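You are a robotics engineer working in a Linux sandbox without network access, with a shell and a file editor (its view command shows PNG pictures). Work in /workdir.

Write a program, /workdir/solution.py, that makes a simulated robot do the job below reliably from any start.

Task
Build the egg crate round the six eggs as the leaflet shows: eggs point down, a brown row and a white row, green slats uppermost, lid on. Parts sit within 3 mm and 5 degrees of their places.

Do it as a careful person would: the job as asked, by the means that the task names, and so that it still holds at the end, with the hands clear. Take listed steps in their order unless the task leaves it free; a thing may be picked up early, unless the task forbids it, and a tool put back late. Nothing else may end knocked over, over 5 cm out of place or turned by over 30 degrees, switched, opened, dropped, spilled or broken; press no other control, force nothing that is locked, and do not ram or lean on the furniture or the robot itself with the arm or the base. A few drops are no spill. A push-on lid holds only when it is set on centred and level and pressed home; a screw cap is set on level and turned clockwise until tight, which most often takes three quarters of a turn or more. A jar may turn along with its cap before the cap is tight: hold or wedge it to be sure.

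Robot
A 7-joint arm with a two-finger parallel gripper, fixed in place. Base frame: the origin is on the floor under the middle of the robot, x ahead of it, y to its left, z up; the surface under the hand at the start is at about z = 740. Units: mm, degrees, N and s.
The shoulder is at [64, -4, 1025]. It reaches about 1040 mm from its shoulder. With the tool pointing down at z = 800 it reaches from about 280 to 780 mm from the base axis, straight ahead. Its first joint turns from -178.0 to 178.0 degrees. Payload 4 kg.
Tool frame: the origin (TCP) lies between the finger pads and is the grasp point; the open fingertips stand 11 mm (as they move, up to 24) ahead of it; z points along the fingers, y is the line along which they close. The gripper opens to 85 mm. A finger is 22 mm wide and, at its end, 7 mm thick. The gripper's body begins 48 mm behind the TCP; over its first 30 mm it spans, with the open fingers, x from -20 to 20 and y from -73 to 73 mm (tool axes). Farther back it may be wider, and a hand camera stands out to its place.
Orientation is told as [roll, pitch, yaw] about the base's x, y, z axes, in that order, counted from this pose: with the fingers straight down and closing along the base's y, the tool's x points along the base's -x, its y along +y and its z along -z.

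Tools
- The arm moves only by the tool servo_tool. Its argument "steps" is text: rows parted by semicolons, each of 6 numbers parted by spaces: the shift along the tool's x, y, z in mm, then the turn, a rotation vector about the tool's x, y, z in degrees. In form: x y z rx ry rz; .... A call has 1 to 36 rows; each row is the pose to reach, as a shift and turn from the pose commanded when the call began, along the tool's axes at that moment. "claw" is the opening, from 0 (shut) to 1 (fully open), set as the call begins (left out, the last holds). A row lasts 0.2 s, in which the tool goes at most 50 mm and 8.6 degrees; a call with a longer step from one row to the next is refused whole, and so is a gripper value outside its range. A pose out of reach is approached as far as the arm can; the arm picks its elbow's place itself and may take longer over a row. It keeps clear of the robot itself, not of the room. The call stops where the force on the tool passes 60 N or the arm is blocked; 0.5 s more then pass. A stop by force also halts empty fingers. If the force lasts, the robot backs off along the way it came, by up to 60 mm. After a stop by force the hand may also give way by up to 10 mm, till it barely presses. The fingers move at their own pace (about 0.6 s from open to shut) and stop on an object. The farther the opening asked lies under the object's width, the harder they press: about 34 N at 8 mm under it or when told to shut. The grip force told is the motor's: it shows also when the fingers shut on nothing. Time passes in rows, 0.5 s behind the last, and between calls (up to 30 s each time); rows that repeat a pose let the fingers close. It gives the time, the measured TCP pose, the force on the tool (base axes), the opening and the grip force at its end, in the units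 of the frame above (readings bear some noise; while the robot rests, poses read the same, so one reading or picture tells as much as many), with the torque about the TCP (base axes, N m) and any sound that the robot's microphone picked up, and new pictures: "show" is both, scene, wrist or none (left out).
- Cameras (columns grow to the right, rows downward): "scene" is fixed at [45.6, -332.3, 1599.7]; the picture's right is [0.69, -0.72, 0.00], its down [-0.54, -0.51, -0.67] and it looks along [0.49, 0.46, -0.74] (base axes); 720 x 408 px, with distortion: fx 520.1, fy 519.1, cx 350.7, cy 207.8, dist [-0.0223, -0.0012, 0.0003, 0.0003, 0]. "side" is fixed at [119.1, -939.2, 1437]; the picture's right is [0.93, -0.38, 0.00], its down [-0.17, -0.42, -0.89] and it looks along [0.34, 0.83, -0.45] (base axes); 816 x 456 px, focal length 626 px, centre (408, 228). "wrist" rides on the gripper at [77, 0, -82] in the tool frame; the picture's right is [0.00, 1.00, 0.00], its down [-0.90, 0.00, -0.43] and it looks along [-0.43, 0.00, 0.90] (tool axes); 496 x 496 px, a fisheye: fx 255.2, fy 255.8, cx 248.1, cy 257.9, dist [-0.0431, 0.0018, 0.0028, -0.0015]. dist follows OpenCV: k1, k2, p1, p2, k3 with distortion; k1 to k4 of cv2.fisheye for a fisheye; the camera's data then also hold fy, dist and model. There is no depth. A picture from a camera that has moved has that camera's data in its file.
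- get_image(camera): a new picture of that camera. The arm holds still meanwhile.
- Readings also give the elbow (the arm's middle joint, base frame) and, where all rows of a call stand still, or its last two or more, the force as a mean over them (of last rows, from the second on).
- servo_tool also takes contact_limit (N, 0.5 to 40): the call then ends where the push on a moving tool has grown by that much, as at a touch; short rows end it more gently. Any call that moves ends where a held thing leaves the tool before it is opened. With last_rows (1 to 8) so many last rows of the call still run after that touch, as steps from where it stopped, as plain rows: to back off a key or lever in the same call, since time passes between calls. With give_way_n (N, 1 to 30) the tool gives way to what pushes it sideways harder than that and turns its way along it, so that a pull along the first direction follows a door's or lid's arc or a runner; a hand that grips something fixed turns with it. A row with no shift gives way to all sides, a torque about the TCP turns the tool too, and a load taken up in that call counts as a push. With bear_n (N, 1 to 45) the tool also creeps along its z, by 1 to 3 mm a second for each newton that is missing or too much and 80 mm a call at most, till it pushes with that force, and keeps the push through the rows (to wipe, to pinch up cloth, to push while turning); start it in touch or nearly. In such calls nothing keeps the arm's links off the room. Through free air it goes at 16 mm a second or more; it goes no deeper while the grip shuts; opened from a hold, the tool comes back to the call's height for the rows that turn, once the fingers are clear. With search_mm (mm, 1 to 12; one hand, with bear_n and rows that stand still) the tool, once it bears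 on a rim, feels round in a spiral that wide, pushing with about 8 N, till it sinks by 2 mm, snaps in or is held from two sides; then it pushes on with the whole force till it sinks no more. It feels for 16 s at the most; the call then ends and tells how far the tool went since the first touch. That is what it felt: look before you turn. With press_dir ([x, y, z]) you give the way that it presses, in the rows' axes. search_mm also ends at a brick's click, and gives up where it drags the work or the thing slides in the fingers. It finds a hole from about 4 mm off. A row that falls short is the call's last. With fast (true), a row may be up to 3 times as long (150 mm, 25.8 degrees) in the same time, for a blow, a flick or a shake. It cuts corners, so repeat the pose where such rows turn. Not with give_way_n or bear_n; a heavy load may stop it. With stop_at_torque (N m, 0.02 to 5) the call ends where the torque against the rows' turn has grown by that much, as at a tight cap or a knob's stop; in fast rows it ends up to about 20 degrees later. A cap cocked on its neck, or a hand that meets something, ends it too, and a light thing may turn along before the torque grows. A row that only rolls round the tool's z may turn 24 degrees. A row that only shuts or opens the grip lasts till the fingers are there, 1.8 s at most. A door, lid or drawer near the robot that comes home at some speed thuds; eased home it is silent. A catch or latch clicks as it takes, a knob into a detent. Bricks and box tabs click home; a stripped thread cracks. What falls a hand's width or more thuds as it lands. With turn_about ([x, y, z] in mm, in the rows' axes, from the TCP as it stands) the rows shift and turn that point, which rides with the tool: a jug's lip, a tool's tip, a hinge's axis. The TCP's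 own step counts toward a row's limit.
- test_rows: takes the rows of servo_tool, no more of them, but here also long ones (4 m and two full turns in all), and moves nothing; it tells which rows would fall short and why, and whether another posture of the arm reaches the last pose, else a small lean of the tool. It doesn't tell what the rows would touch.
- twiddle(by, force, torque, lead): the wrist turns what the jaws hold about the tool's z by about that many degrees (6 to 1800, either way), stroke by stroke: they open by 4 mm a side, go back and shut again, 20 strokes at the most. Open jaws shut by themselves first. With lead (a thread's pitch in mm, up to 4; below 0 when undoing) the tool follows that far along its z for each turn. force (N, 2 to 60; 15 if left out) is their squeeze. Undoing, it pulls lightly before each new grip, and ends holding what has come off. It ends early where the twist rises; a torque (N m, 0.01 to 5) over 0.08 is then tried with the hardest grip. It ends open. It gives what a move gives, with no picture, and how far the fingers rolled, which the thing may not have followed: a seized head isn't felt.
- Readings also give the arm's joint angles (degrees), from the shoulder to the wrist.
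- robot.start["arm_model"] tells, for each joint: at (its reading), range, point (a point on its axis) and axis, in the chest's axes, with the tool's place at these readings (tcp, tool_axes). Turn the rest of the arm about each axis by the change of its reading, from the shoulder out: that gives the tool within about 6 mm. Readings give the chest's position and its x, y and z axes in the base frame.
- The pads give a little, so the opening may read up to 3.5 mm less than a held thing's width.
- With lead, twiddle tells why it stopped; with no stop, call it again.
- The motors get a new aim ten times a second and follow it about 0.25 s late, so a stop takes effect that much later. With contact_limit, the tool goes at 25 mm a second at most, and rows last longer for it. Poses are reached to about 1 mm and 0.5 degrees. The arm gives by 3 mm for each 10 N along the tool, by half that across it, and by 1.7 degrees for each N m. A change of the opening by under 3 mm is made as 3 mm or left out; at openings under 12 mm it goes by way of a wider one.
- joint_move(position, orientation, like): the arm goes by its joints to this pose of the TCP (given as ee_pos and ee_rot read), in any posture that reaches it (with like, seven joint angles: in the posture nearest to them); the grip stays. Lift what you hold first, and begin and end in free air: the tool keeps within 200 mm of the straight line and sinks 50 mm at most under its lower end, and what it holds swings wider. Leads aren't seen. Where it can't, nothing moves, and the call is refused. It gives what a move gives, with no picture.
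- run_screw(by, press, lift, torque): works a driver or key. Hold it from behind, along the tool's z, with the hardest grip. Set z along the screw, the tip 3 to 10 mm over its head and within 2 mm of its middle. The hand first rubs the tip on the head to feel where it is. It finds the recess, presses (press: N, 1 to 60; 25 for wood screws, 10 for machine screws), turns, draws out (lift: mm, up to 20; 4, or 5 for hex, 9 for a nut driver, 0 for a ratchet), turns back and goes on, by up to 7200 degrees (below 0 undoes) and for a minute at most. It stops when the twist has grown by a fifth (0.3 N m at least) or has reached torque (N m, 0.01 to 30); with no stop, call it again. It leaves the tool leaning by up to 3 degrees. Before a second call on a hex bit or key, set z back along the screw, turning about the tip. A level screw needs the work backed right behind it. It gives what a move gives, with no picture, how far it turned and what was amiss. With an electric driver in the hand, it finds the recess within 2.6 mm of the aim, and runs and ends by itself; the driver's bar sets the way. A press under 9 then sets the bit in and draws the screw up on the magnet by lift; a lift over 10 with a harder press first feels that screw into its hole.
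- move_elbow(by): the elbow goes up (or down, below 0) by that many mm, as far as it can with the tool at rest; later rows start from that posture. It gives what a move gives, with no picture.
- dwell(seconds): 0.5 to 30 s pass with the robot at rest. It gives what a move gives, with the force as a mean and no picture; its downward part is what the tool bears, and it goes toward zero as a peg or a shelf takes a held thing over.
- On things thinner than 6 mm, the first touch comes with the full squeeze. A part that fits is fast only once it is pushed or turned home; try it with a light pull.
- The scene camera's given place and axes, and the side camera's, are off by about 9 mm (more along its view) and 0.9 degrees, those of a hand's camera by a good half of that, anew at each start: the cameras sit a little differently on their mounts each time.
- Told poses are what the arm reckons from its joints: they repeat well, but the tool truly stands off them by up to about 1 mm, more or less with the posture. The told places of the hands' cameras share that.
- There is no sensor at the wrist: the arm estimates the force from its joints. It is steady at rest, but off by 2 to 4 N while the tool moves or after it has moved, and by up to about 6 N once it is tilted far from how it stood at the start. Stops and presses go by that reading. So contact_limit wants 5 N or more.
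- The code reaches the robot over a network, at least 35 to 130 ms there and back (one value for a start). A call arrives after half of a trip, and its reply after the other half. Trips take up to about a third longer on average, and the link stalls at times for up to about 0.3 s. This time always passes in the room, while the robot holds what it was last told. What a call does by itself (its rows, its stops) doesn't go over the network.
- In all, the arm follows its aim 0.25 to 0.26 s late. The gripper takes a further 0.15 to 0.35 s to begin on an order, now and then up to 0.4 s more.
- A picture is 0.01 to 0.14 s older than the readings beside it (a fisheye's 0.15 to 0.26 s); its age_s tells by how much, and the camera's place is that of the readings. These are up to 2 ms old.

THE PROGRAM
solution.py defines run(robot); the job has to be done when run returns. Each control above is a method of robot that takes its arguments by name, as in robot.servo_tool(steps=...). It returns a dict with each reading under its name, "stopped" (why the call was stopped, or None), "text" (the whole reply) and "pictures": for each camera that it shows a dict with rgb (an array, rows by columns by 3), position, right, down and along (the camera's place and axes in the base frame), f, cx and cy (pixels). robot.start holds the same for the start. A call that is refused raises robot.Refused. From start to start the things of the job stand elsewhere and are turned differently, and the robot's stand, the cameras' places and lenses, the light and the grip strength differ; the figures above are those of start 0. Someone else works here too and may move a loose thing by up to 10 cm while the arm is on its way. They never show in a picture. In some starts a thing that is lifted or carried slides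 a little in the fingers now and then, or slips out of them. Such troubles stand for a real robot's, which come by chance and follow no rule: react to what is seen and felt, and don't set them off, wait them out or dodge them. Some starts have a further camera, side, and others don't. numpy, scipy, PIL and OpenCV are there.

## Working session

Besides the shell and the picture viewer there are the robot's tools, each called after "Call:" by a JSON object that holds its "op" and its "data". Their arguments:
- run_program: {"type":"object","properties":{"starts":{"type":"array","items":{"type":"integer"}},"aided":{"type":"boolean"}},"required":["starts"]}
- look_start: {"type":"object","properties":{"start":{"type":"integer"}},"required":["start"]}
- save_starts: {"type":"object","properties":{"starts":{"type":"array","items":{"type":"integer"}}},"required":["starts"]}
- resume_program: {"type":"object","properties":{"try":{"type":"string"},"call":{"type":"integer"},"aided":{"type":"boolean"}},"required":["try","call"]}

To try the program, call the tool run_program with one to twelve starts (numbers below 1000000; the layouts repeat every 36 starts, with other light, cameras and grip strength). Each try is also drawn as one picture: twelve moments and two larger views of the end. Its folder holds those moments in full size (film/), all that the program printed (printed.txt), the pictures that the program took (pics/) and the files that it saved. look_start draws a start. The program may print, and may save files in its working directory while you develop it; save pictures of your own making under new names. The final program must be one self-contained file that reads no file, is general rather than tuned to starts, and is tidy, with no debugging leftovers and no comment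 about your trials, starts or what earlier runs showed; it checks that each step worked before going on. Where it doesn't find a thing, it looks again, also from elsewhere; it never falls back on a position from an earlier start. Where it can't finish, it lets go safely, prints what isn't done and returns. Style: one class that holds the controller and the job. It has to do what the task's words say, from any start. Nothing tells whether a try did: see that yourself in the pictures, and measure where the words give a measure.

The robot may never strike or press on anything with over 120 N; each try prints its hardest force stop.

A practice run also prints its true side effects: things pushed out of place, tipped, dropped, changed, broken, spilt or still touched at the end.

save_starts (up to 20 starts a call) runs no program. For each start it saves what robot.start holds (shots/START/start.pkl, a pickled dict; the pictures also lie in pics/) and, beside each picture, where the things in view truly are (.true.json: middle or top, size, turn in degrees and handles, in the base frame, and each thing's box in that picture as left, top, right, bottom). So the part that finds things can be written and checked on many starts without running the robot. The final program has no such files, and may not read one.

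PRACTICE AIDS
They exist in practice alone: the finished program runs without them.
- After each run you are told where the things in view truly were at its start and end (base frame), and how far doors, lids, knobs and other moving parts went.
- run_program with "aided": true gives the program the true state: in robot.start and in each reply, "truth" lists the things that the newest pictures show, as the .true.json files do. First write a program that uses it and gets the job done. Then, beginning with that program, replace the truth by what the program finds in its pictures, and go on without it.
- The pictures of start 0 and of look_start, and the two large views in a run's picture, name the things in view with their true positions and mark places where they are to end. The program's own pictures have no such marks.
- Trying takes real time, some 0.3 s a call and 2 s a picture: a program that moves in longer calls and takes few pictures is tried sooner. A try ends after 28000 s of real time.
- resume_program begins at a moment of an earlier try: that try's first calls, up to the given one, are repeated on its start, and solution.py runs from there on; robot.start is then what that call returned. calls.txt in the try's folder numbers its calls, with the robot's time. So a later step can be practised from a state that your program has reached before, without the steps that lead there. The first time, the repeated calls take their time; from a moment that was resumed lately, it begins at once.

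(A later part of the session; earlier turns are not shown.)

```bash
cd /workdir; sed -n 1,420p src/c_job.py
```

```text
# ---------------------------------------------------------------- the job

# How far each of x, y, z, roll, pitch and yaw may be expected to be off in a fit.
STANDING, IN_SLOT, SET_IN = (4, 4, 0.5, 0.1, 0.1, 2), (0.5, 0.7, 0.1, 0.1, 0.1, 0.4), (1, 1, 3, 0.3, 1.5, 0.5)
IN_HAND, SLID = (1, 0.5, 0.3, 0.2, 0.2, 0.3), (3, 0.5, 3, 0.3, 2, 0.5)
LEANING, ON_TABLE = (0.01, 0.01, 0.5, 10, 10, 0.01), (1, 1, 0.1, 0.1, 0.1, 0.5)
UNCALIBRATED, FALLEN, FALLEN_EGG = (8, 8, 15, 1.5, 1.5, 3), (6, 6, 6, 12, 6, 4), (6, 6, 6, 20, 20, 0.01)
FLAT, AS_FOUND, FIXED = (3, 0.01, 3, 0.01, 3, 0.01), (0.7, 0.7, 0.7, 0.03, 0.03, 0.03), (0.01,) * 6
# How far off, in pixels, edges are looked for in each round of a fit.
WIDE, NARROW = (6, 4, 3, 2, 1.5, 1, 1), (3, 2, 1.5, 1, 1)
LINEAR = 2.2  # the gamma that turns a picture into linear light, where blur does not shift an edge


class EggCrate:
    """The controller and the job. A step that has not worked raises RuntimeError."""

    def __init__(self, robot):
        self.robot = robot
        self.reply = robot.start
        self.aim = self.tool()
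        self.told_mount = inv(self.aim) @ self.told_camera(robot.start['pictures']['wrist'])
        self.mount = self.told_mount
        self.table = TABLE
        self.views = []
        self.things = []
        self.failed = []  # tool poses of grips on fallen things that have not worked
        self.held, self.held_width, self.held_views = None, 0, []
        self.leaflet = self.add('leaflet', LEAFLET)
        self.frame = self.add('frame', FRAME, signed=True, yaw=-90, swing=90)
        self.lid = self.add('lid', LID, yaw=-135, swing=90, width=16, place=shift(z=LID_SEAT))
        self.tray = self.add('egg tray', TRAY, signed=True, yaw=0, swing=90)
        self.eggs = [self.add('egg', EGG, self.tray, shift(x, y, EGG_FOOT), width=2 * EGG_RADIUS, pivot=EGG_PIVOT)
                     for x, y in NESTS]
        self.long_rack, long_slats = self.add_rack('long', 165, [shift(y=60), shift(y=-60)])
        self.short_rack, short_slats = self.add_rack('short', 109, [shift(x) @ ACROSS for x in (-88, 88)])
        self.slats = long_slats[:2] + short_slats[:2] + long_slats[2:] + short_slats[2:]
        self.dividers = [self.add('long divider', LONG_DIVIDER, self.long_rack, rack_slot(4), width=4, top=28, pivot=14,
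                                  rim=FLOOR, place=shift(z=GROOVE), along=0, steepest=25, gap=0, notched=True)]
        self.dividers += [self.add('cross divider', CROSS_DIVIDER, self.short_rack, rack_slot(slot), width=4, top=28,
                                   pivot=14, rim=GROOVE + 14, place=shift(x, 0, GROOVE) @ ACROSS, along=22, steepest=15,
                                   gap=0, notched=True) for slot, x in ((4, -28), (5, 28))]

    # ------------------------------------------------------------ what is where

    def add(self, name, model, parent=None, pose=None, signed=False, pivot=0, notched=False, **facts):
        """A thing; its pose counts from the hand if it is held, else from its parent or from the world."""
        self.things.append(Record(name=name, model=model, parent=parent, pose=pose, home=(parent, pose), signed=signed,
                                  pivot=pivot, notched=notched, fallen=False, done=False, **facts))
        return self.things[-1]

    def add_rack(self, size, length, sides):
        """A rack and its four slats. Plain ones are let go with a gap under them, so that the fingers miss the eggs."""
        long = size == 'long'
        rack = self.add(f'{size} rack', rack_model(length, 5 if long else 6), signed=True, yaw=-90, swing=60)
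        layers = ('plain', LIGHT, FLOOR, 23 if long else 9), ('green', GREEN, FLOOR + SLAT_HEIGHT, 0)
        return rack, [self.add(f'{size} {colour} slat', slat_model(length, tone), rack, rack_slot(slot), width=6, top=26,
                               pivot=SLAT_HEIGHT / 2, rim=POST_TOP, place=shift(z=height) @ side, along=0,
                               steepest=40 if long else 15, gap=gap)
                      for slot, ((colour, tone, height, gap), side) in enumerate(product(layers, sides))]

    def where(self, thing, tool=None):
        """A thing's pose in the world, or None if it has not been found."""
        if thing is self.held:
            return (self.tool() if tool is None else tool) @ thing.pose
        if thing.parent is None or thing.parent.pose is None:
            return None if thing.parent else thing.pose
        return thing.parent.pose @ thing.pose

    def put(self, thing, pose, tool=None):
        """Notes where a thing is in the world."""
        thing.pose = thing.pose @ inv(self.where(thing, tool)) @ pose

    def members(self, thing):
        """The thing and, for a rack or the tray, all that still stands in it."""
        return [thing] + [t for t in self.things if t.parent is thing and thing is not self.frame]

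    def shape(self, thing, eye=None):
        """The model of a thing and its members; given an eye, with the eggs' outlines as seen from there."""
        members = [(t.model, np.eye(4) if t is thing else t.pose) for t in self.members(thing)]
        return joined([(egg_outline(carry(inv(pose), eye)) if model is EGG and eye is not None else model, pose)
                       for model, pose in members])

    def others(self, thing, tool=None):
        """All else that has been found, as (model, pose)."""
        own = [id(t) for t in self.members(thing)]
        others = [(t.model, self.where(t, tool)) for t in self.things if id(t) not in own]
        return [solid for solid in others if solid[1] is not None]

    def level(self, pose, height=0.0):
        """The pose, set level at this height over the table."""
        return shift(pose[0, 3], pose[1, 3], self.table + height) @ turn(z=heading(pose))

    # ------------------------------------------------------------ moving

    def tool(self):
        """The measured pose of the tool."""
        pose = shift(*self.reply['ee_pos'])
        pose[:3, :3] = Rotation.from_euler('xyz', self.reply['ee_rot'], degrees=True).as_matrix()
        return pose @ DOWN

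    def send(self, poses, **options):
        """Runs through the poses, one row each. Returns whether it stopped at a touch."""
        while poses:
            rows = []
            for pose in poses[:36]:
                rows.append(np.round(step_between(self.aim, pose), 1))
                if norm(rows[-1][3:]) > 150:
                    break
            poses = poses[len(rows):]
            steps = '; '.join(' '.join(f'{value:.1f}' for value in row) for row in rows)
            try:
                self.reply = self.robot.servo_tool(steps=steps, **options)
            except self.robot.Refused as refusal:
                raise RuntimeError(f'a move was refused: {refusal}') from refusal
            short = 'out of reach' in self.reply['text']
            self.aim = self.tool() if self.reply['stopped'] or short else self.aim @ step_pose(rows[-1])
            dbg_call(self)
            if self.held and self.reply['grip_width'] < self.held_width - 2.5:
                self.held.pose, self.held.fallen, self.held = self.where(self.held), True, None
                raise RuntimeError('it has slipped out of the fingers')
            if self.reply['stopped']:
                if 'as much as was asked' in self.reply['stopped']:
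                    return True
                raise RuntimeError(f'the arm {self.reply["stopped"]}')
            if short:
                dbg('LATE short', self.reply['text'][:700].replace('\n', ' | '))
                raise RuntimeError('the arm fell short')
        return False

    def move(self, *goals, pace=45.0, **options):
        """Goes through the goals in free air, along straight lines, easing in and out."""
        if stretch(goals[-1]) > REACH + 4:
            raise RuntimeError('the place is out of reach')
        poses = [self.aim]
        for goal in goals:
            start = poses[-1]
            swing = wrist_roll(goal) + bearing(goal) - wrist_roll(start) - bearing(start)
            facing = shift(*-start[:3, 3]) @ start
            tilt = step_between(turn(z=swing) @ facing, goal)[3:]
            way = goal[:3, 3] - start[:3, 3]
            count = int(np.ceil(np.pi / 2 * max(norm(way) / pace, np.hypot(swing, norm(tilt)) / 7.5, 0.1)))
            poses += [shift(*start[:3, 3] + s * way) @ turn(z=s * swing) @ facing @ turn(*s * tilt)
                      for s in (1 - np.cos(np.pi * np.arange(1, count + 1) / count)) / 2]
        poses = [within_reach(pose) if stretch(pose) < FOLDED else pose for pose in poses]
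        rows = [row for a, b in zip(poses, poses[1:]) for row in rows_between(a, b, 48, 8.2)]
        self.send(rows + rows[-1:], **options)
        if norm(step_between(self.aim, self.tool())) > 2.5:
            dbg('LATE', step_between(self.aim, self.tool()), self.reply['text'][:600].replace('\n', ' | '))
            self.send([self.aim] * 8)
        miss = step_between(self.aim, self.tool())
        dbg('move', self.aim[:3, 3], round(tool_yaw(self.aim)), 'err', miss, 'st %.0f' % stretch(self.aim), 't', self.reply['time_s'])
        if norm(miss) > 4:
            raise RuntimeError('the arm is held back')
        self.aim = self.aim @ step_pose(0.15 * miss)

    def travel(self, goal, **options):
        """Goes up, across above everything, and down to the goal."""
        if norm(step_between(self.aim, goal)) < 20:
            return self.move(goal, **options)
        height = self.table + TRAVEL_HEIGHT
        lifted = [within_reach(shift(z=height - pose[2, 3]) @ pose) for pose in (self.aim, goal) if pose[2, 3] < height - 3]
        self.move(*lifted, goal, **options)

    def aloft(self, pose):
        """The tool upright and high over a pose."""
        return within_reach(shift(*pose[:2, 3], self.table + HIGH) @ turn(z=tool_yaw(pose)) @ DOWN)

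    def rise(self):
        if self.aim[2, 3] < self.table + HIGH - 45:
            self.withdraw()
        self.move(self.aloft(self.aim))

    def swoop(self, goal, **options):
        """Like travel, for a hand that leans far or holds a part on end."""
        self.rise()
        self.move(self.aloft(goal), within_reach(shift(z=40) @ goal), goal, **options)

    def unwind(self):
        """Takes the arm into its working posture, with the elbow up and the hand high over the table."""
        with suppress(RuntimeError):
            self.rise()
        for x in (520, 450, 380):
            try:
                self.reply = self.robot.joint_move(position=[x, 80, self.table + 290], orientation=[0, 10, 180],
                                                   like=[10, 20, 0, 85, 0, 65, -10])
            except self.robot.Refused as refusal:
                dbg('TROUBLE unwind', refusal)
                continue
            self.aim = self.tool()
            dbg('unwound', self.reply['joint angles'])
            return

    def withdraw(self, height=45):
        self.move(within_reach(shift(z=height) @ self.tool()), pace=15)

    def creep(self, goal, row=2.5, **options):
        """Goes straight to the goal in short rows. Returns whether it stopped at a touch."""
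        return self.send(rows_between(self.aim, goal, row, 3) + [goal], **options)

    def grip(self, opening):
        """Sets the fingers; returns their width."""
        self.send([self.aim], claw=opening / FULL_OPENING)
        return self.reply['grip_width']

    def seize(self, thing, pick, width, slack=1.5):
        """Comes down to the pick pose and shuts the fingers on a thing of this width, gently on an egg."""
        self.creep(pick, contact_limit=10)
        found = self.grip(width - 5 if thing.model is EGG else 0)
        dbg('gripped', thing.name, found, self.reply['grasp_force'], step_between(pick, self.tool()))
        if not width - 3.5 < found < width + slack or self.reply['grasp_force'] < 2:
            self.grip(width + 12)
            thing.fallen = True
            raise RuntimeError('the fingers missed it')
        # The fingers have drawn the thing into their middle plane.
        miss = step_between(pick, self.tool()) * [1, 0, 1, 0, 1, 0]
        thing.pose, thing.parent, thing.fallen = inv(pick @ step_pose(miss)) @ self.where(thing), None, False
        self.held, self.held_width, self.held_views = thing, found, []

    def release(self, opening):
        self.held.pose, self.held = self.where(self.held), None
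        self.grip(opening)

    # ------------------------------------------------------------ seeing

    @staticmethod
    def told_camera(picture):
        pose = shift(*picture['position'])
        axes = np.array([picture['right'], picture['down'], picture['along']], float).T
        pose[:3, :3] = Rotation.from_matrix(axes).as_matrix()
        return pose

    def look(self, gamma=1.0):
        """A picture from the hand camera, with the tool's pose."""
        reply = self.robot.get_image(camera='wrist')
        picture = reply['pictures']['wrist']
        tool = self.told_camera(picture) @ inv(self.told_mount)
        tool[:3, 3] = self.reply['ee_pos']
        image = (255 * (picture['rgb'] / 255) ** gamma).astype(np.float32)
        view = Record(image=cv2.GaussianBlur(image, (0, 0), 0.6), tool=tool, mask=np.ones(image.shape[:2], np.uint8),
                      hand=hand_model(round(self.reply['grip_width'])), dist=np.array(picture['dist']),
                      focal=np.array([picture['f'], picture['fy']]), centre=np.array([picture['cx'], picture['cy']]))
        dbg_view(self, view, reply)
        return view

    def viewpoint(self, target, distance, yaw, lean):
        """The tool pose from which the camera looks at a point from this far."""
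        tool = turn(z=yaw) @ DOWN @ turn(y=lean)
        return shift(*(target - carry(tool @ self.mount, [0, 0, distance]))) @ tool

    def look_at(self, point, distance, nearer=0.0, aside=0.0):
        """Takes a picture of a point from above, leaning toward the robot as far as reach demands."""
        yaw = bearing(shift(*point))
        target = point + carry(turn(z=yaw), [-0.25 * distance - nearer, aside, 0])
        poses = [self.viewpoint(target, distance, yaw - 180, lean) for lean in range(20, 60, 5)]
        self.travel(within_reach(next((pose for pose in poses if stretch(pose) < REACH - 20), poses[-1])))
        return self.look()

    def watch(self, thing, distance):
        return self.look_at(carry(self.where(thing), self.shape(thing).points).mean(0), distance)

    def measure(self, thing, views, looseness, guess=None, spreads=NARROW, tone=ANY):
        """Fits a thing to views; returns its pose and how well it fits. Nothing is noted."""
        start = self.where(thing, views[0].tool) if guess is None else guess
        pivot = shift(*inv(thing.pose)[:3, 3]) if thing is self.held else shift(z=thing.pivot)
        shots = []
        for view in views:
            camera = inv(view.tool @ self.mount)
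            model = self.shape(thing, inv(camera @ start)[:3, 3])
            solids = [(view.hand, view.tool)] + self.others(thing, view.tool)
            model = model if thing.signed or tone is None else toned(model, tone)
            shots.append((view, model, camera, [(m, camera @ p) for m, p in solids]))

        def moved(numbers):
            return start @ pivot @ step_pose(numbers) @ inv(pivot)

        result = fit(lambda x: [(view, model, camera @ moved(x), solids) for view, model, camera, solids in shots],
                     looseness, spreads)
        dbg_fit(self, thing, shots, moved(result.numbers), result)
        return Record(pose=moved(result.numbers), change=result.numbers, share=result.share, count=result.count)

    def sweep(self, thing, views, guess, span, swing, cell):
        """Searches round a guess for a thing, leaving out where the frame, the racks and the tray stand."""
        taken = [(bulk(self.shape(t)), t.pose) for t in self.things
                 if t.signed and t is not thing and t.pose is not None]
        shots = [(v, v.tool @ self.mount, [(v.hand, v.tool)] + taken) for v in views]
        return search(shots, [self.shape(thing)], guess, span, swing, cell)[0].pose

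    def refit(self, thing, view, looseness=STANDING, spreads=NARROW):
        """Finds a thing that stands by itself in a view. Returns how far off it was, or None."""
        found = self.measure(thing, [view], looseness, spreads=spreads)
        if found.share < 0.55:
            guess = self.sweep(thing, [view], self.level(thing.pose), 130, 35, 2.0)
            found = max(found, self.measure(thing, [view], looseness, guess, WIDE), key=lambda f: f.share * (f.count > 40))
        if found.share < 0.4 or found.count < 40:
            return None
        off = norm(carry(found.pose, thing.model.points) - carry(thing.pose, thing.model.points)).max()
        thing.pose = found.pose if thing.fallen else self.level(found.pose, found.pose[2, 3] - self.table)
        if off > 8: dbg('MOVED', thing.name, off, thing.pose[:3, 3], self.reply['time_s'])
        return off

    def overview(self, x):
        ys = sorted((560, 230, -100), key=lambda y: abs(y - self.aim[1, 3] - 300 * np.sign(self.aim[1, 3] - 230)))
        views = []
        for y in ys:
            self.travel(within_reach(shift(x, y, self.table + 257) @ turn(z=-180) @ DOWN @ turn(y=20)))
            views.append(self.look())
        return views

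    def find(self, thing, looseness=STANDING):
        """Searches the whole table for a thing and makes sure of it from close by."""
        for x in (None, 560, 400):
            if x:
                self.views = self.overview(x)
            thing.pose = self.sweep(thing, self.views, shift(620, 280, self.table) @ turn(z=thing.yaw), 560, thing.swing, 4.0)
            view = self.watch(thing, 270)
            guesses = [shift(z=z) @ thing.pose for z in {-looseness[2], 0, looseness[2]}]
            found = max((self.measure(thing, [view], looseness, guess, WIDE) for guess in guesses), key=lambda f: f.share)
            thing.pose = found.pose
            if self.refit(thing, view, looseness, WIDE) is not None:
                return
        thing.pose = None
        raise RuntimeError(f'the {thing.name} is not to be seen')

    def locate(self, thing):
        """Looks at a thing where it was, and searches for it if it is not there."""
        if thing.pose is None or self.refit(thing, self.watch(thing, 300)) is None:
            self.find(thing)

    def hover(self, thing, pose, **options):
        """Goes to pose(), which depends on where a thing is, and follows the thing if it has been moved.

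        Returns the picture from there.
        """
        for _ in range(5):
            self.travel(pose(), **options)
            view = self.look()
            off = self.refit(thing, view)
            if off is not None and off < 5:
                return view
            if off is None or off > 15:
                self.locate(thing)
        raise RuntimeError(f'the {thing.name} cannot be made out')

    def calibrate(self):
        """Finds where the camera really sits on the hand, from the frame as seen from several sides."""
        frame = self.frame
        corners = np.array([(x, y, z) for x, y in PEGS for z in (FLOOR, 50)])
        self.mount = self.mount @ shift(z=frame.pose[2, 3] - self.table)
        frame.pose = self.level(frame.pose)
        sights = []
        for yaw, lean in (-180, 25), (-180, 0), (-100, 30), (-90, 0), (-15, 0), (-15, -20):
            self.travel(within_reach(self.viewpoint(carry(frame.pose, [0, 0, FLOOR]), 230, yaw, lean)))
            view = self.look()
            found = self.measure(frame, [view], UNCALIBRATED, self.sweep(frame, [view], frame.pose, 130, 35, 2.0), WIDE)
            if found.share > 0.55:
                frame.pose = self.level(found.pose)
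                sights.append((view.tool, inv(view.tool @ self.mount) @ found.pose))

        def misses(x):
            stand = frame.pose @ shift(*x[6:9]) @ turn(z=x[9])
            return np.ravel([carry(tool @ self.mount @ step_pose(x[:6]) @ seen, corners) - carry(stand, corners)
                             for tool, seen in sights])

        result = least_squares(misses, np.zeros(10)) if len(sights) >= 5 else None
        if result: dbg('calib', result.x, 'rms', np.sqrt((result.fun.reshape(len(sights), -1) ** 2).mean(1)))
        if result is None or result.fun.std() > 0.45:
            raise RuntimeError('the pictures of the frame do not agree')
        self.mount = self.mount @ step_pose(result.x[:6])
        frame.pose = frame.pose @ shift(*result.x[6:9]) @ turn(z=result.x[9])
        self.table = frame.pose[2, 3]

    def survey(self):
        self.grip(0)
        self.unwind()
        self.views = self.overview(476)
        self.find(self.frame, UNCALIBRATED)
        self.calibrate()
        for thing in (self.tray, self.long_rack, self.short_rack, self.lid):
            self.find(thing)
        self.leaflet.pose = self.sweep(self.leaflet, self.views, shift(810, 260, self.table) @ ACROSS, 200, 12, 2.0)
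        self.sort_eggs()

    def sort_eggs(self):
        """Gives the three brownest eggs the near row and the others the far one."""
        for distance in (300, 350, 400, 270):
            view = self.watch(self.tray, distance)
            if self.refit(self.tray, view) is None:
                self.find(self.tray)
                continue
            camera = view.tool @ self.mount
            spots = np.array([carry(self.where(egg), [(x, y, EGG_WAIST + 10) for x in (-6, 0, 6) for y in (-6, 0, 6)])
                              for egg in self.eggs])
            if hidden(spots.reshape(-1, 3), camera[:3, 3], [(view.hand, view.tool)]).any():
                continue
            colours = np.median(sample(view.image, project(view, carry(inv(camera), spots))), 1)
            blue = colours[:, 2] / colours[:, 0]
            order = np.argsort(blue)
            dbg('eggs', blue)
            if np.diff(blue[order]).argmax() == 2:
                self.eggs = [self.eggs[i] for i in order]
                for egg, cell, colour, name in zip(self.eggs, CELLS, colours[order], ['brown'] * 3 + ['white'] * 3):
                    egg.name, egg.colour, egg.place = f'{name} egg', colour, shift(*cell, EGG_FOOT)
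                return
        raise RuntimeError('brown and white eggs cannot be told apart')

    # ------------------------------------------------------------ bringing things within reach

    def slide(self, thing, grip, opening, way):
        """Pinches a thing that is too far to work at, and slides it over the table."""
        dbg('SLIDE', thing.name, way)
        self.hover(thing, lambda: shift(z=45) @ thing.pose @ grip, claw=opening / FULL_OPENING)
        self.creep(thing.pose @ grip, contact_limit=10)
        try:
            self.grip(0)
            self.move(shift(*way) @ self.aim, pace=10)
        finally:
            self.grip(opening)
        thing.pose = shift(*way) @ thing.pose
        self.withdraw()
```

```bash
cd /workdir; sed -n 420,816p src/c_job.py
```

```text
    def draw_frame_near(self):
        """Slides the frame toward the robot by a post, if the arm would not reach over its far side."""
        far = self.frame.pose @ shift(0, 60, 100) @ grip_pose(0, 15, 15, 6)
        if stretch(far) > REACH - 5:
            way = turn(z=bearing(far))[:2, 0] * (REACH - 15 - stretch(far))
            self.slide(self.frame, shift(88, -60) @ grip_pose(0, POST_TOP - 14, 0, 20), 34, way)

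    def draw_rack_near(self, rack):
        """Slides a rack a little toward the robot by the nearest part in it."""
        first = min(self.members(rack)[1:], key=lambda part: part.pose[1, 3])
        grip = self.choose_grip(first)
        if grip is None:
            raise RuntimeError(f'the {rack.name} is out of reach')
        self.slide(rack, inv(rack.pose) @ self.pick_pose(first, *grip), 18, -38 * rack.pose[:2, 1])

    def draw_lid_near(self):
        """Slides the lid under a fingertip to the table's near side and along it, until its handle is within reach."""
        lid = self.lid
        x, y = lid.pose[:2, 3]
        path = [(u - x, 10) for u in np.arange(x - 20, 365, -10)]
        turning = path[-1] if path else (0, 0)
        path += [(turning[0], v) for v in range(0, -200, -10)]
        goal = next((way for way in path if self.choose_lid_grip(shift(*way) @ lid.pose, 15)), path[-1])
        yaw = bearing(lid.pose) + 180 - heading(lid.pose)
        inside = 1 / np.abs(turn(z=yaw)[:2, 0] / [87, 59]).max()
        touches = [turn(z=yaw) @ grip_pose(inside, LID_THICKNESS + 11 * np.sin(np.radians(lean)), lean, 0)
                   for lean in range(15, 65, 5)]
        touch = next((t for t in touches if stretch(shift(z=45) @ lid.pose @ t) < REACH - 10), touches[-1])
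        dbg('SLIDE lid', goal, lid.pose[:3, 3], heading(lid.pose), np.degrees(np.arccos(-touch[2, 2])))
        self.hover(lid, lambda: shift(z=45) @ lid.pose @ touch, claw=0)
        pressed = shift(z=-5) @ lid.pose @ touch
        self.creep(pressed)
        dbg('  pressed', step_between(pressed, self.tool()), self.reply['ft_force'])
        if goal[1] < 10:
            self.creep(shift(*turning) @ pressed, row=10)
        self.creep(shift(*goal) @ pressed, row=10)
        dbg('  dragged', step_between(self.aim, self.tool()), self.reply['ft_force'])
        lid.pose = shift(*goal) @ lid.pose
        self.withdraw()
        self.locate(lid)

    # ------------------------------------------------------------ setting things in

    def tool_at(self, place, height):
        """The tool pose that holds the held thing this high over its place in the frame."""
        return self.frame.pose @ shift(z=height) @ place @ inv(self.held.pose)

    def height_over(self, place):
        return (self.where(self.held) - self.frame.pose @ place)[2, 3]

    def wiggle(self, centre, radius):
        """Slides the held thing round a spiral and back to its middle, so that it finds its way in."""
        angles = np.radians(36 * np.arange(1, 26))
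        radii = radius * np.minimum(0.4 + angles / (3 * np.pi), 1)
        self.send([shift(r * np.cos(a), r * np.sin(a)) @ centre for r, a in zip(radii, angles)] + [centre] * 2)

    def work_in(self, place, rim):
        """Lowers the held thing past a rim in short steps, wiggling it wherever it bears on something."""
        height, end, radii = rim + 1.5, rim - 7, [1.0, 1.6, 2.4, 3.2]
        self.move(self.tool_at(place, height))
        while True:
            goal = max(height - 4, end)
            self.creep(self.tool_at(place, goal))
            height = self.height_over(place)
            dbg('work', round(goal, 1), 'at', step_between(self.frame.pose @ shift(z=goal) @ place, self.where(self.held)), 'F', self.reply['ft_force'], self.reply['torque'])
            if height - goal > 1.2:
                if not radii:
                    raise RuntimeError('it does not go in')
                self.wiggle(self.tool_at(place, height - 2), radii.pop(0))
                height = self.height_over(place)
                dbg('wiggled', height)
            elif goal == end:
                return

    def thread_in(self, place, rim):
        """Dips one end of the held slat into its slot, draws it home lengthwise, and brings the other end down.

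        The end that passes the rim feels for its slot from side to side.
        """
        length = 2 * self.held.model.high[:, 0].max()

        def pose(along, side, first, second):
            pitch = turn(y=np.degrees((first - second) / length))
            return self.tool_at(place @ shift(along, side, (first + second) / 2) @ pitch, rim)

        feel = [(1.5 * np.sin(np.radians(45 * i)), height) for i, height in enumerate(np.linspace(3, -4.5, 33))]
        self.move(pose(1.5, 0, 3, 6))
        self.send([pose(1.5, side, height, 6) for side, height in feel]
                  + [pose(-0.9, side, -4.5, height) for side, height in feel])

    def lower(self, place, height, slack=4):
        """Lowers the held thing to this height over its place, or till it stands."""
        for _ in range(3):
            self.creep(self.tool_at(place, height), contact_limit=12)
            dbg('down', step_between(self.frame.pose @ place, self.where(self.held)), self.reply['ft_force'])
            if self.height_over(place) < max(height, 0) + slack:
                return
            dbg('CAUGHT', self.held.name, self.height_over(place))
            self.wiggle(self.tool_at(place, self.height_over(place) - 1), 0.8)
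        raise RuntimeError('it does not go down')

    def check_grip(self, view):
        """Measures how the held thing sits in the fingers. Of a slat or divider, later views tell where it ends."""
        thing = self.held
        self.held_views.append(view)
        if thing.model is EGG or thing is self.lid or len(self.held_views) == 1:
            looseness, spreads = (SLID, WIDE) if thing is self.lid else (IN_HAND, NARROW)
            found = self.measure(thing, [view], looseness, spreads=spreads)
            if found.share < 0.15:
                raise RuntimeError('it does not sit in the fingers as it should')
            self.put(thing, found.pose, view.tool)
        else:
            offset = end_offset(self.held_views, thing, inv(self.mount) @ thing.pose)
            dbg('END', thing.name, offset)
            thing.pose = thing.pose @ shift(offset)

    def sight(self, place, height):
        """Holds the thing over its place and measures both in one picture."""
        self.check_grip(self.hover(self.frame, lambda: self.tool_at(place, height)))

    def peer(self, thing, point, gamma=1.0):
        """Rises clear of the frame or the tray and takes a picture with the camera straight over one of its points."""
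        high = shift(z=self.table + 125 - self.aim[2, 3]) @ self.aim
        way = carry(thing.pose, point) - (high @ self.mount)[:3, 3]
        self.move(within_reach(high), within_reach(shift(*way[:2]) @ high), pace=25)
        view = self.look(gamma)
        if self.refit(thing, view) is None:
            raise RuntimeError(f'the {thing.name} is not where it stood')
        return view

    def leave(self, opening):
        """Lets go of the thing at its place. It counts as fallen until it has been seen there."""
        thing = self.held
        self.release(opening)
        thing.parent, thing.pose, thing.fallen = self.frame, thing.place, True

    def tick_off(self, thing):
        thing.parent, thing.pose, thing.fallen, thing.done = self.frame, thing.place, False, True

    def put_back(self):
        """Sets the held thing on a free spot of the table, or in its nest; upright, if the grip allows it."""
        thing = self.held
        upright, _, lying = self.rests(thing)
        goals = [min(goals, key=lambda goal: strain(goal @ inv(thing.pose))) for goals in (upright, upright + lying)]
        stands = strain(goals[0] @ inv(thing.pose)) < 1
        self.put_down(goals[0] if stands else goals[1], self.held_width + 10)
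        if stands:
            thing.parent, thing.pose = thing.home if thing.model is EGG else (None, self.level(thing.pose))
            thing.fallen = False

    # ------------------------------------------------------------ dividers and slats

    def pick_pose(self, part, lean, roll, along):
        """The tool pose for gripping a part that stands, tipped sideways by roll."""
        tipped = self.where(part) @ shift(z=4) @ turn(x=roll) @ shift(z=-4)
        return tipped @ grip_pose(along, part.top - 11, lean, part.width)

    def choose_grip(self, part):
        """The mildest lean, roll and place along the part with which the arm reaches it."""
        rolls = (0, 4, 8) if part.parent else (0,)
        grips = [(lean, roll, part.along) for roll in rolls for lean in range(15, part.steepest + 1, 5)]
        grips += [(lean, roll, part.model.high[:, 0].max() - 35) for roll in rolls for lean in range(15, 46, 5)]
        return next((grip for grip in grips if stretch(shift(z=45) @ self.pick_pose(part, *grip)) < REACH - 1), None)

    def take(self, part):
        """Takes a part that stands in its rack or on the table. Returns whether the grip is fit for setting it in."""
        rack = part.parent
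        if not rack and heading(part.pose) > 0:
            part.pose = part.pose @ turn(z=180)
        if rack and self.choose_grip(part) is None:
            self.draw_rack_near(rack)
        if self.choose_grip(part) is None:
            raise RuntimeError('it is out of reach')
        lean, roll, along = grip = self.choose_grip(part)
        dbg('GRIP', part.name, grip)

        def above():
            return shift(z=40) @ self.pick_pose(part, *grip)

        if rack:
            found = self.measure(part, [self.hover(rack, above, claw=18 / FULL_OPENING)], IN_SLOT)
        else:
            self.travel(above(), claw=18 / FULL_OPENING)
            found = self.measure(part, [self.look()], ON_TABLE, tone=None)
        if found.share > 0.4:
            self.put(part, found.pose)
        elif rack:
            part.fallen = True
            raise RuntimeError('it is not where it stood')
        pick = self.pick_pose(part, *grip)
        self.put(part, pick @ inv(grip_pose(along, part.top - 11, lean, part.width)))
        up = self.where(part)[:3, 2]
        self.move(shift(*15 * up) @ pick)
        self.seize(part, pick, part.width)
        self.move(shift(*14 * up) @ pick, shift(*14 * up) @ shift(z=31) @ pick, pace=15)
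        self.check_grip(self.look())
        return along == part.along

    def check_part(self, part):
        """Makes sure, in a picture from the side, that a part sits at its place."""
        part.fallen = True
        inward = 1 if inv(part.place)[1, 3] > 0 else -1
        view = self.peer(self.frame, carry(part.place, [-20, 70 * inward, 0]))
        found = self.measure(part, [view], SET_IN, self.frame.pose @ part.place, WIDE)
        dbg('LEFT', part.name, found.change, found.share, found.count); dbg_truth(self, view)
        if found.share < 0.35 or norm(found.change[:2]) > 2.8 or found.change[2] > 4:
            raise RuntimeError('it does not sit at its place')
        self.tick_off(part)

    def set_part(self, part):
        if part.parent is self.frame:
            return self.check_part(part)
        if not self.take(part):
            self.put_back()
            self.take(part)
        place = part.place
        rim = part.rim - place[2, 3]
        self.sight(place, 100 - place[2, 3])
        self.sight(place, rim + 8)
        if part.rim == POST_TOP:
            self.thread_in(place, rim)
        else:
            self.work_in(place, rim)
        self.lower(place, part.gap or -2, 2.5 if part.gap else 4)
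        self.leave(12)
        self.check_part(part)

    # ------------------------------------------------------------ eggs

    def egg_grip(self, egg):
        """The grip, and the egg's pose at its place, for fingers that close along a diagonal of the cell.

        The hand leans no more than reach demands, and never toward a post.
        """
        x, y = egg.place[:2, 3]
        places = [shift(x, y, EGG_FOOT) @ turn(z=facing) for facing in (-135, -45, 45, 135)]
        places = [p for p in places if x == 0 or (p[0, 0] * x < 0 and p[1, 0] * y < 0)]
        for lean in range(0, 31, 6):
            slant = np.sin(np.radians(lean))
            grip = shift(z=EGG_WAIST) @ DOWN @ turn(y=lean) @ shift(z=6 - 11 * slant - tip_length(egg.width))
            place = min(places, key=lambda p: stretch(self.frame.pose @ p @ grip))
            if max(stretch(shift(z=65) @ self.facing_robot(egg) @ grip),
                   stretch(shift(z=95) @ self.frame.pose @ place @ grip)) < REACH - 3:
                dbg('GRIP', egg.name, lean, heading(place))
                return grip, place
        raise RuntimeError('it is out of reach')

    def facing_robot(self, egg):
        pose = shift(*self.where(egg)[:3, 3])
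        return pose @ turn(z=bearing(pose) + 180)

    def take_egg(self, egg):
        """Grips an egg gently by its waist and lifts it out of its nest."""
        if tilt(egg.pose) > 3:
            self.right_egg(egg)
        grip, egg.place = self.egg_grip(egg)
        view = self.hover(self.tray, lambda: shift(z=45) @ self.facing_robot(egg) @ grip, claw=58 / FULL_OPENING)
        found = self.measure(egg, [view], (2, 2, 0.2, 0.01, 0.01, 0.01))
        if found.share < 0.35:
            egg.fallen = True
            raise RuntimeError('it is not in its nest')
        self.put(egg, found.pose)
        self.put(egg, self.facing_robot(egg))
        pick = self.where(egg) @ grip
        self.move(shift(z=20) @ pick)
        self.seize(egg, pick, egg.width)
        self.move(shift(z=65) @ pick, pace=15)
        self.check_grip(self.look())

    def check_egg(self, egg):
        """Measures an egg in its cell or nest from straight above. Returns how far it leans."""
        seat = egg.place if egg.parent is self.frame else egg.home[1]
        egg.fallen = True
        rise = 6.5 * np.sin(np.radians(tilt(egg.pose))) ** 2
        egg.pose = shift(*carry(seat, [0, 0, EGG_PIVOT + rise]) - carry(egg.pose, [0, 0, EGG_PIVOT])) @ egg.pose
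        view = self.peer(egg.parent, seat[:3, 3], LINEAR)
        found = self.measure(egg, [view], LEANING)
        if found.share < 0.5 or norm(found.change[3:]) > 6:
            wide = self.measure(egg, [view], LEANING, spreads=WIDE)
            found = max(found, self.measure(egg, [view], LEANING, wide.pose), key=lambda f: f.share)
        dbg('LEFT', egg.name, np.r_[found.change[:3], step_between(egg.parent.pose @ seat, found.pose)[3:]], '|%.1f|' % tilt(found.pose), found.share, found.count); dbg_truth(self, view)
        if found.share < 0.35:
            raise RuntimeError('it does not sit in its hole')
        self.put(egg, found.pose)
        egg.fallen = False
        return tilt(found.pose)

    def roll_egg(self, egg, rotation):
        """Rolls an egg in its hole by a rotation vector, under the tips of the shut fingers."""
        grip, place = self.egg_grip(egg)
        touch = (self.frame.pose @ place if egg.parent is self.frame else self.facing_robot(egg)) @ grip
        start = self.where(egg)
        shell = carry(start, egg_shell()[0])
        top = shell[(shell @ touch[:3, 2]).argmin()]
        touch[:3, 3] = top - tip_length(0) * touch[:3, 2]
        pivot = shift(*carry(start, [0, 0, EGG_PIVOT]))
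        roll = pivot @ turn(*rotation) @ inv(pivot)
        way = shift(*carry(roll, top) - top)
        self.travel(shift(z=35) @ touch, claw=0)
        self.move(touch @ shift(z=-5))
        self.creep(touch @ shift(z=2.5), row=1.5)
        # How far the arm gives tells how hard it presses.
        give = step_between(self.tool(), self.aim)[2]
        self.creep(self.aim @ shift(z=min(2 - give, 1.5)))
        a = self.tool()
        dbg('  on top', step_between(touch, a), self.reply['ft_force'], give)
        self.creep(way @ self.aim, row=1)
        dbg('  rolled', way[:3, 3], (self.tool() - a)[:3, 3], self.reply['ft_force'])
        self.creep(way @ touch @ shift(z=-5), row=1.5)
        self.put(egg, roll @ start)

    def right_egg(self, egg):
        """Rolls an egg upright if it leans. Returns whether it did lean."""
        for strokes in range(9):
            lean = self.check_egg(egg)
            if lean < 1.7 + 0.2 * strokes:
                return strokes > 0
            axis = np.cross(self.where(egg)[:3, 2], [0, 0, 1])
            dbg('ROLL', egg.name, lean)
            self.roll_egg(egg, min(lean, 15) * axis / norm(axis))
        raise RuntimeError('it does not stay upright')

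    def set_egg(self, egg):
        """Presses an egg lightly into its cell, unless it is there, and rights it. Returns whether it leant."""
        egg.done = False
        if egg.parent is not self.frame:
            self.take_egg(egg)
            self.sight(egg.place, 95)
            self.sight(egg.place, 35)
            self.move(self.tool_at(egg.place, 12))
            self.lower(egg.place, -2.5, slack=8)
            self.leave(egg.width + 7)
        leant = self.right_egg(egg)
        egg.done = True
        return leant

    # ------------------------------------------------------------ the lid

    def lid_grip(self, lean, skew, along):
        return shift(along) @ turn(z=skew) @ grip_pose(0, 10 + 11 * np.sin(np.radians(lean)), lean, self.lid.width)

    def choose_lid_grip(self, pose, margin=5):
        """The mildest lean, skew and place along the handle with which the arm reaches a lid at this pose."""
        grips = sorted(product(range(15, 36, 5), range(-25, 26, 5), (0, 10)), key=lambda grip: np.abs(grip).sum())
        return next((grip for grip in grips if stretch(shift(z=50) @ pose @ self.lid_grip(*grip)) < REACH - margin), None)

    def take_lid(self):
        """Lifts the lid by its handle; fingers that come askew turn it as they shut."""
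        lid = self.lid
        lid.pose = min(lid.pose, lid.pose @ turn(z=180), key=lambda pose: stretch(pose @ self.lid_grip(30, 0, 0)))
        if self.choose_lid_grip(lid.pose) is None:
            self.draw_lid_near()
        if self.choose_lid_grip(lid.pose) is None:
            raise RuntimeError('it is still out of reach')
        lean, skew, along = self.choose_lid_grip(lid.pose)
        dbg('GRIP lid', lean, skew, along)
        grip = self.lid_grip(lean, skew, along)
        self.hover(lid, lambda: shift(z=50) @ lid.pose @ grip, claw=50 / FULL_OPENING)
        pick = lid.pose @ grip
        self.move(shift(z=28) @ pick)
        lid.pose = pick @ inv(self.lid_grip(lean, 0, along))
        self.seize(lid, pick, lid.width)
        self.move(shift(z=50) @ pick, pace=15)
        self.check_grip(self.look())

    def set_lid(self, lid):
        if lid.parent is self.frame:
            return self.press_lid()
        self.take_lid()
        self.sight(lid.place @ shift(x=130), 45)
        self.move(self.tool_at(lid.place, 32))
        self.check_grip(self.look())
        self.work_in(lid.place, PEG_TOP - LID_SEAT)
        self.lower(lid.place, -2, slack=8)
        self.leave(lid.width + 14)
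        self.withdraw(30)
        self.press_lid()

    def press_lid(self):
        """Presses on the handle with the shut fingers; their height tells whether the lid is home."""
        lid = self.lid
        top = self.frame.pose @ lid.place @ grip_pose(0, HANDLE_TOP, 0, 0)
        lid.fallen = True
        self.travel(shift(z=30) @ top, claw=0)
        self.move(shift(z=15) @ top)
        self.creep(shift(z=-12) @ top)
        proud = (self.tool() - top)[2, 3]
        dbg('pressed', step_between(top, self.tool()), self.reply['ft_force'])
        self.withdraw(60)
        view = self.watch(self.frame, 330)
        found = self.measure(lid, [view], SET_IN, self.frame.pose @ lid.place, WIDE)
        dbg('LEFT', lid.name, found.change, found.share, found.count); dbg_truth(self, view)
        if abs(proud) > 3 or found.share < 0.5:
            raise RuntimeError('it does not sit at its place')
        self.tick_off(lid)
```

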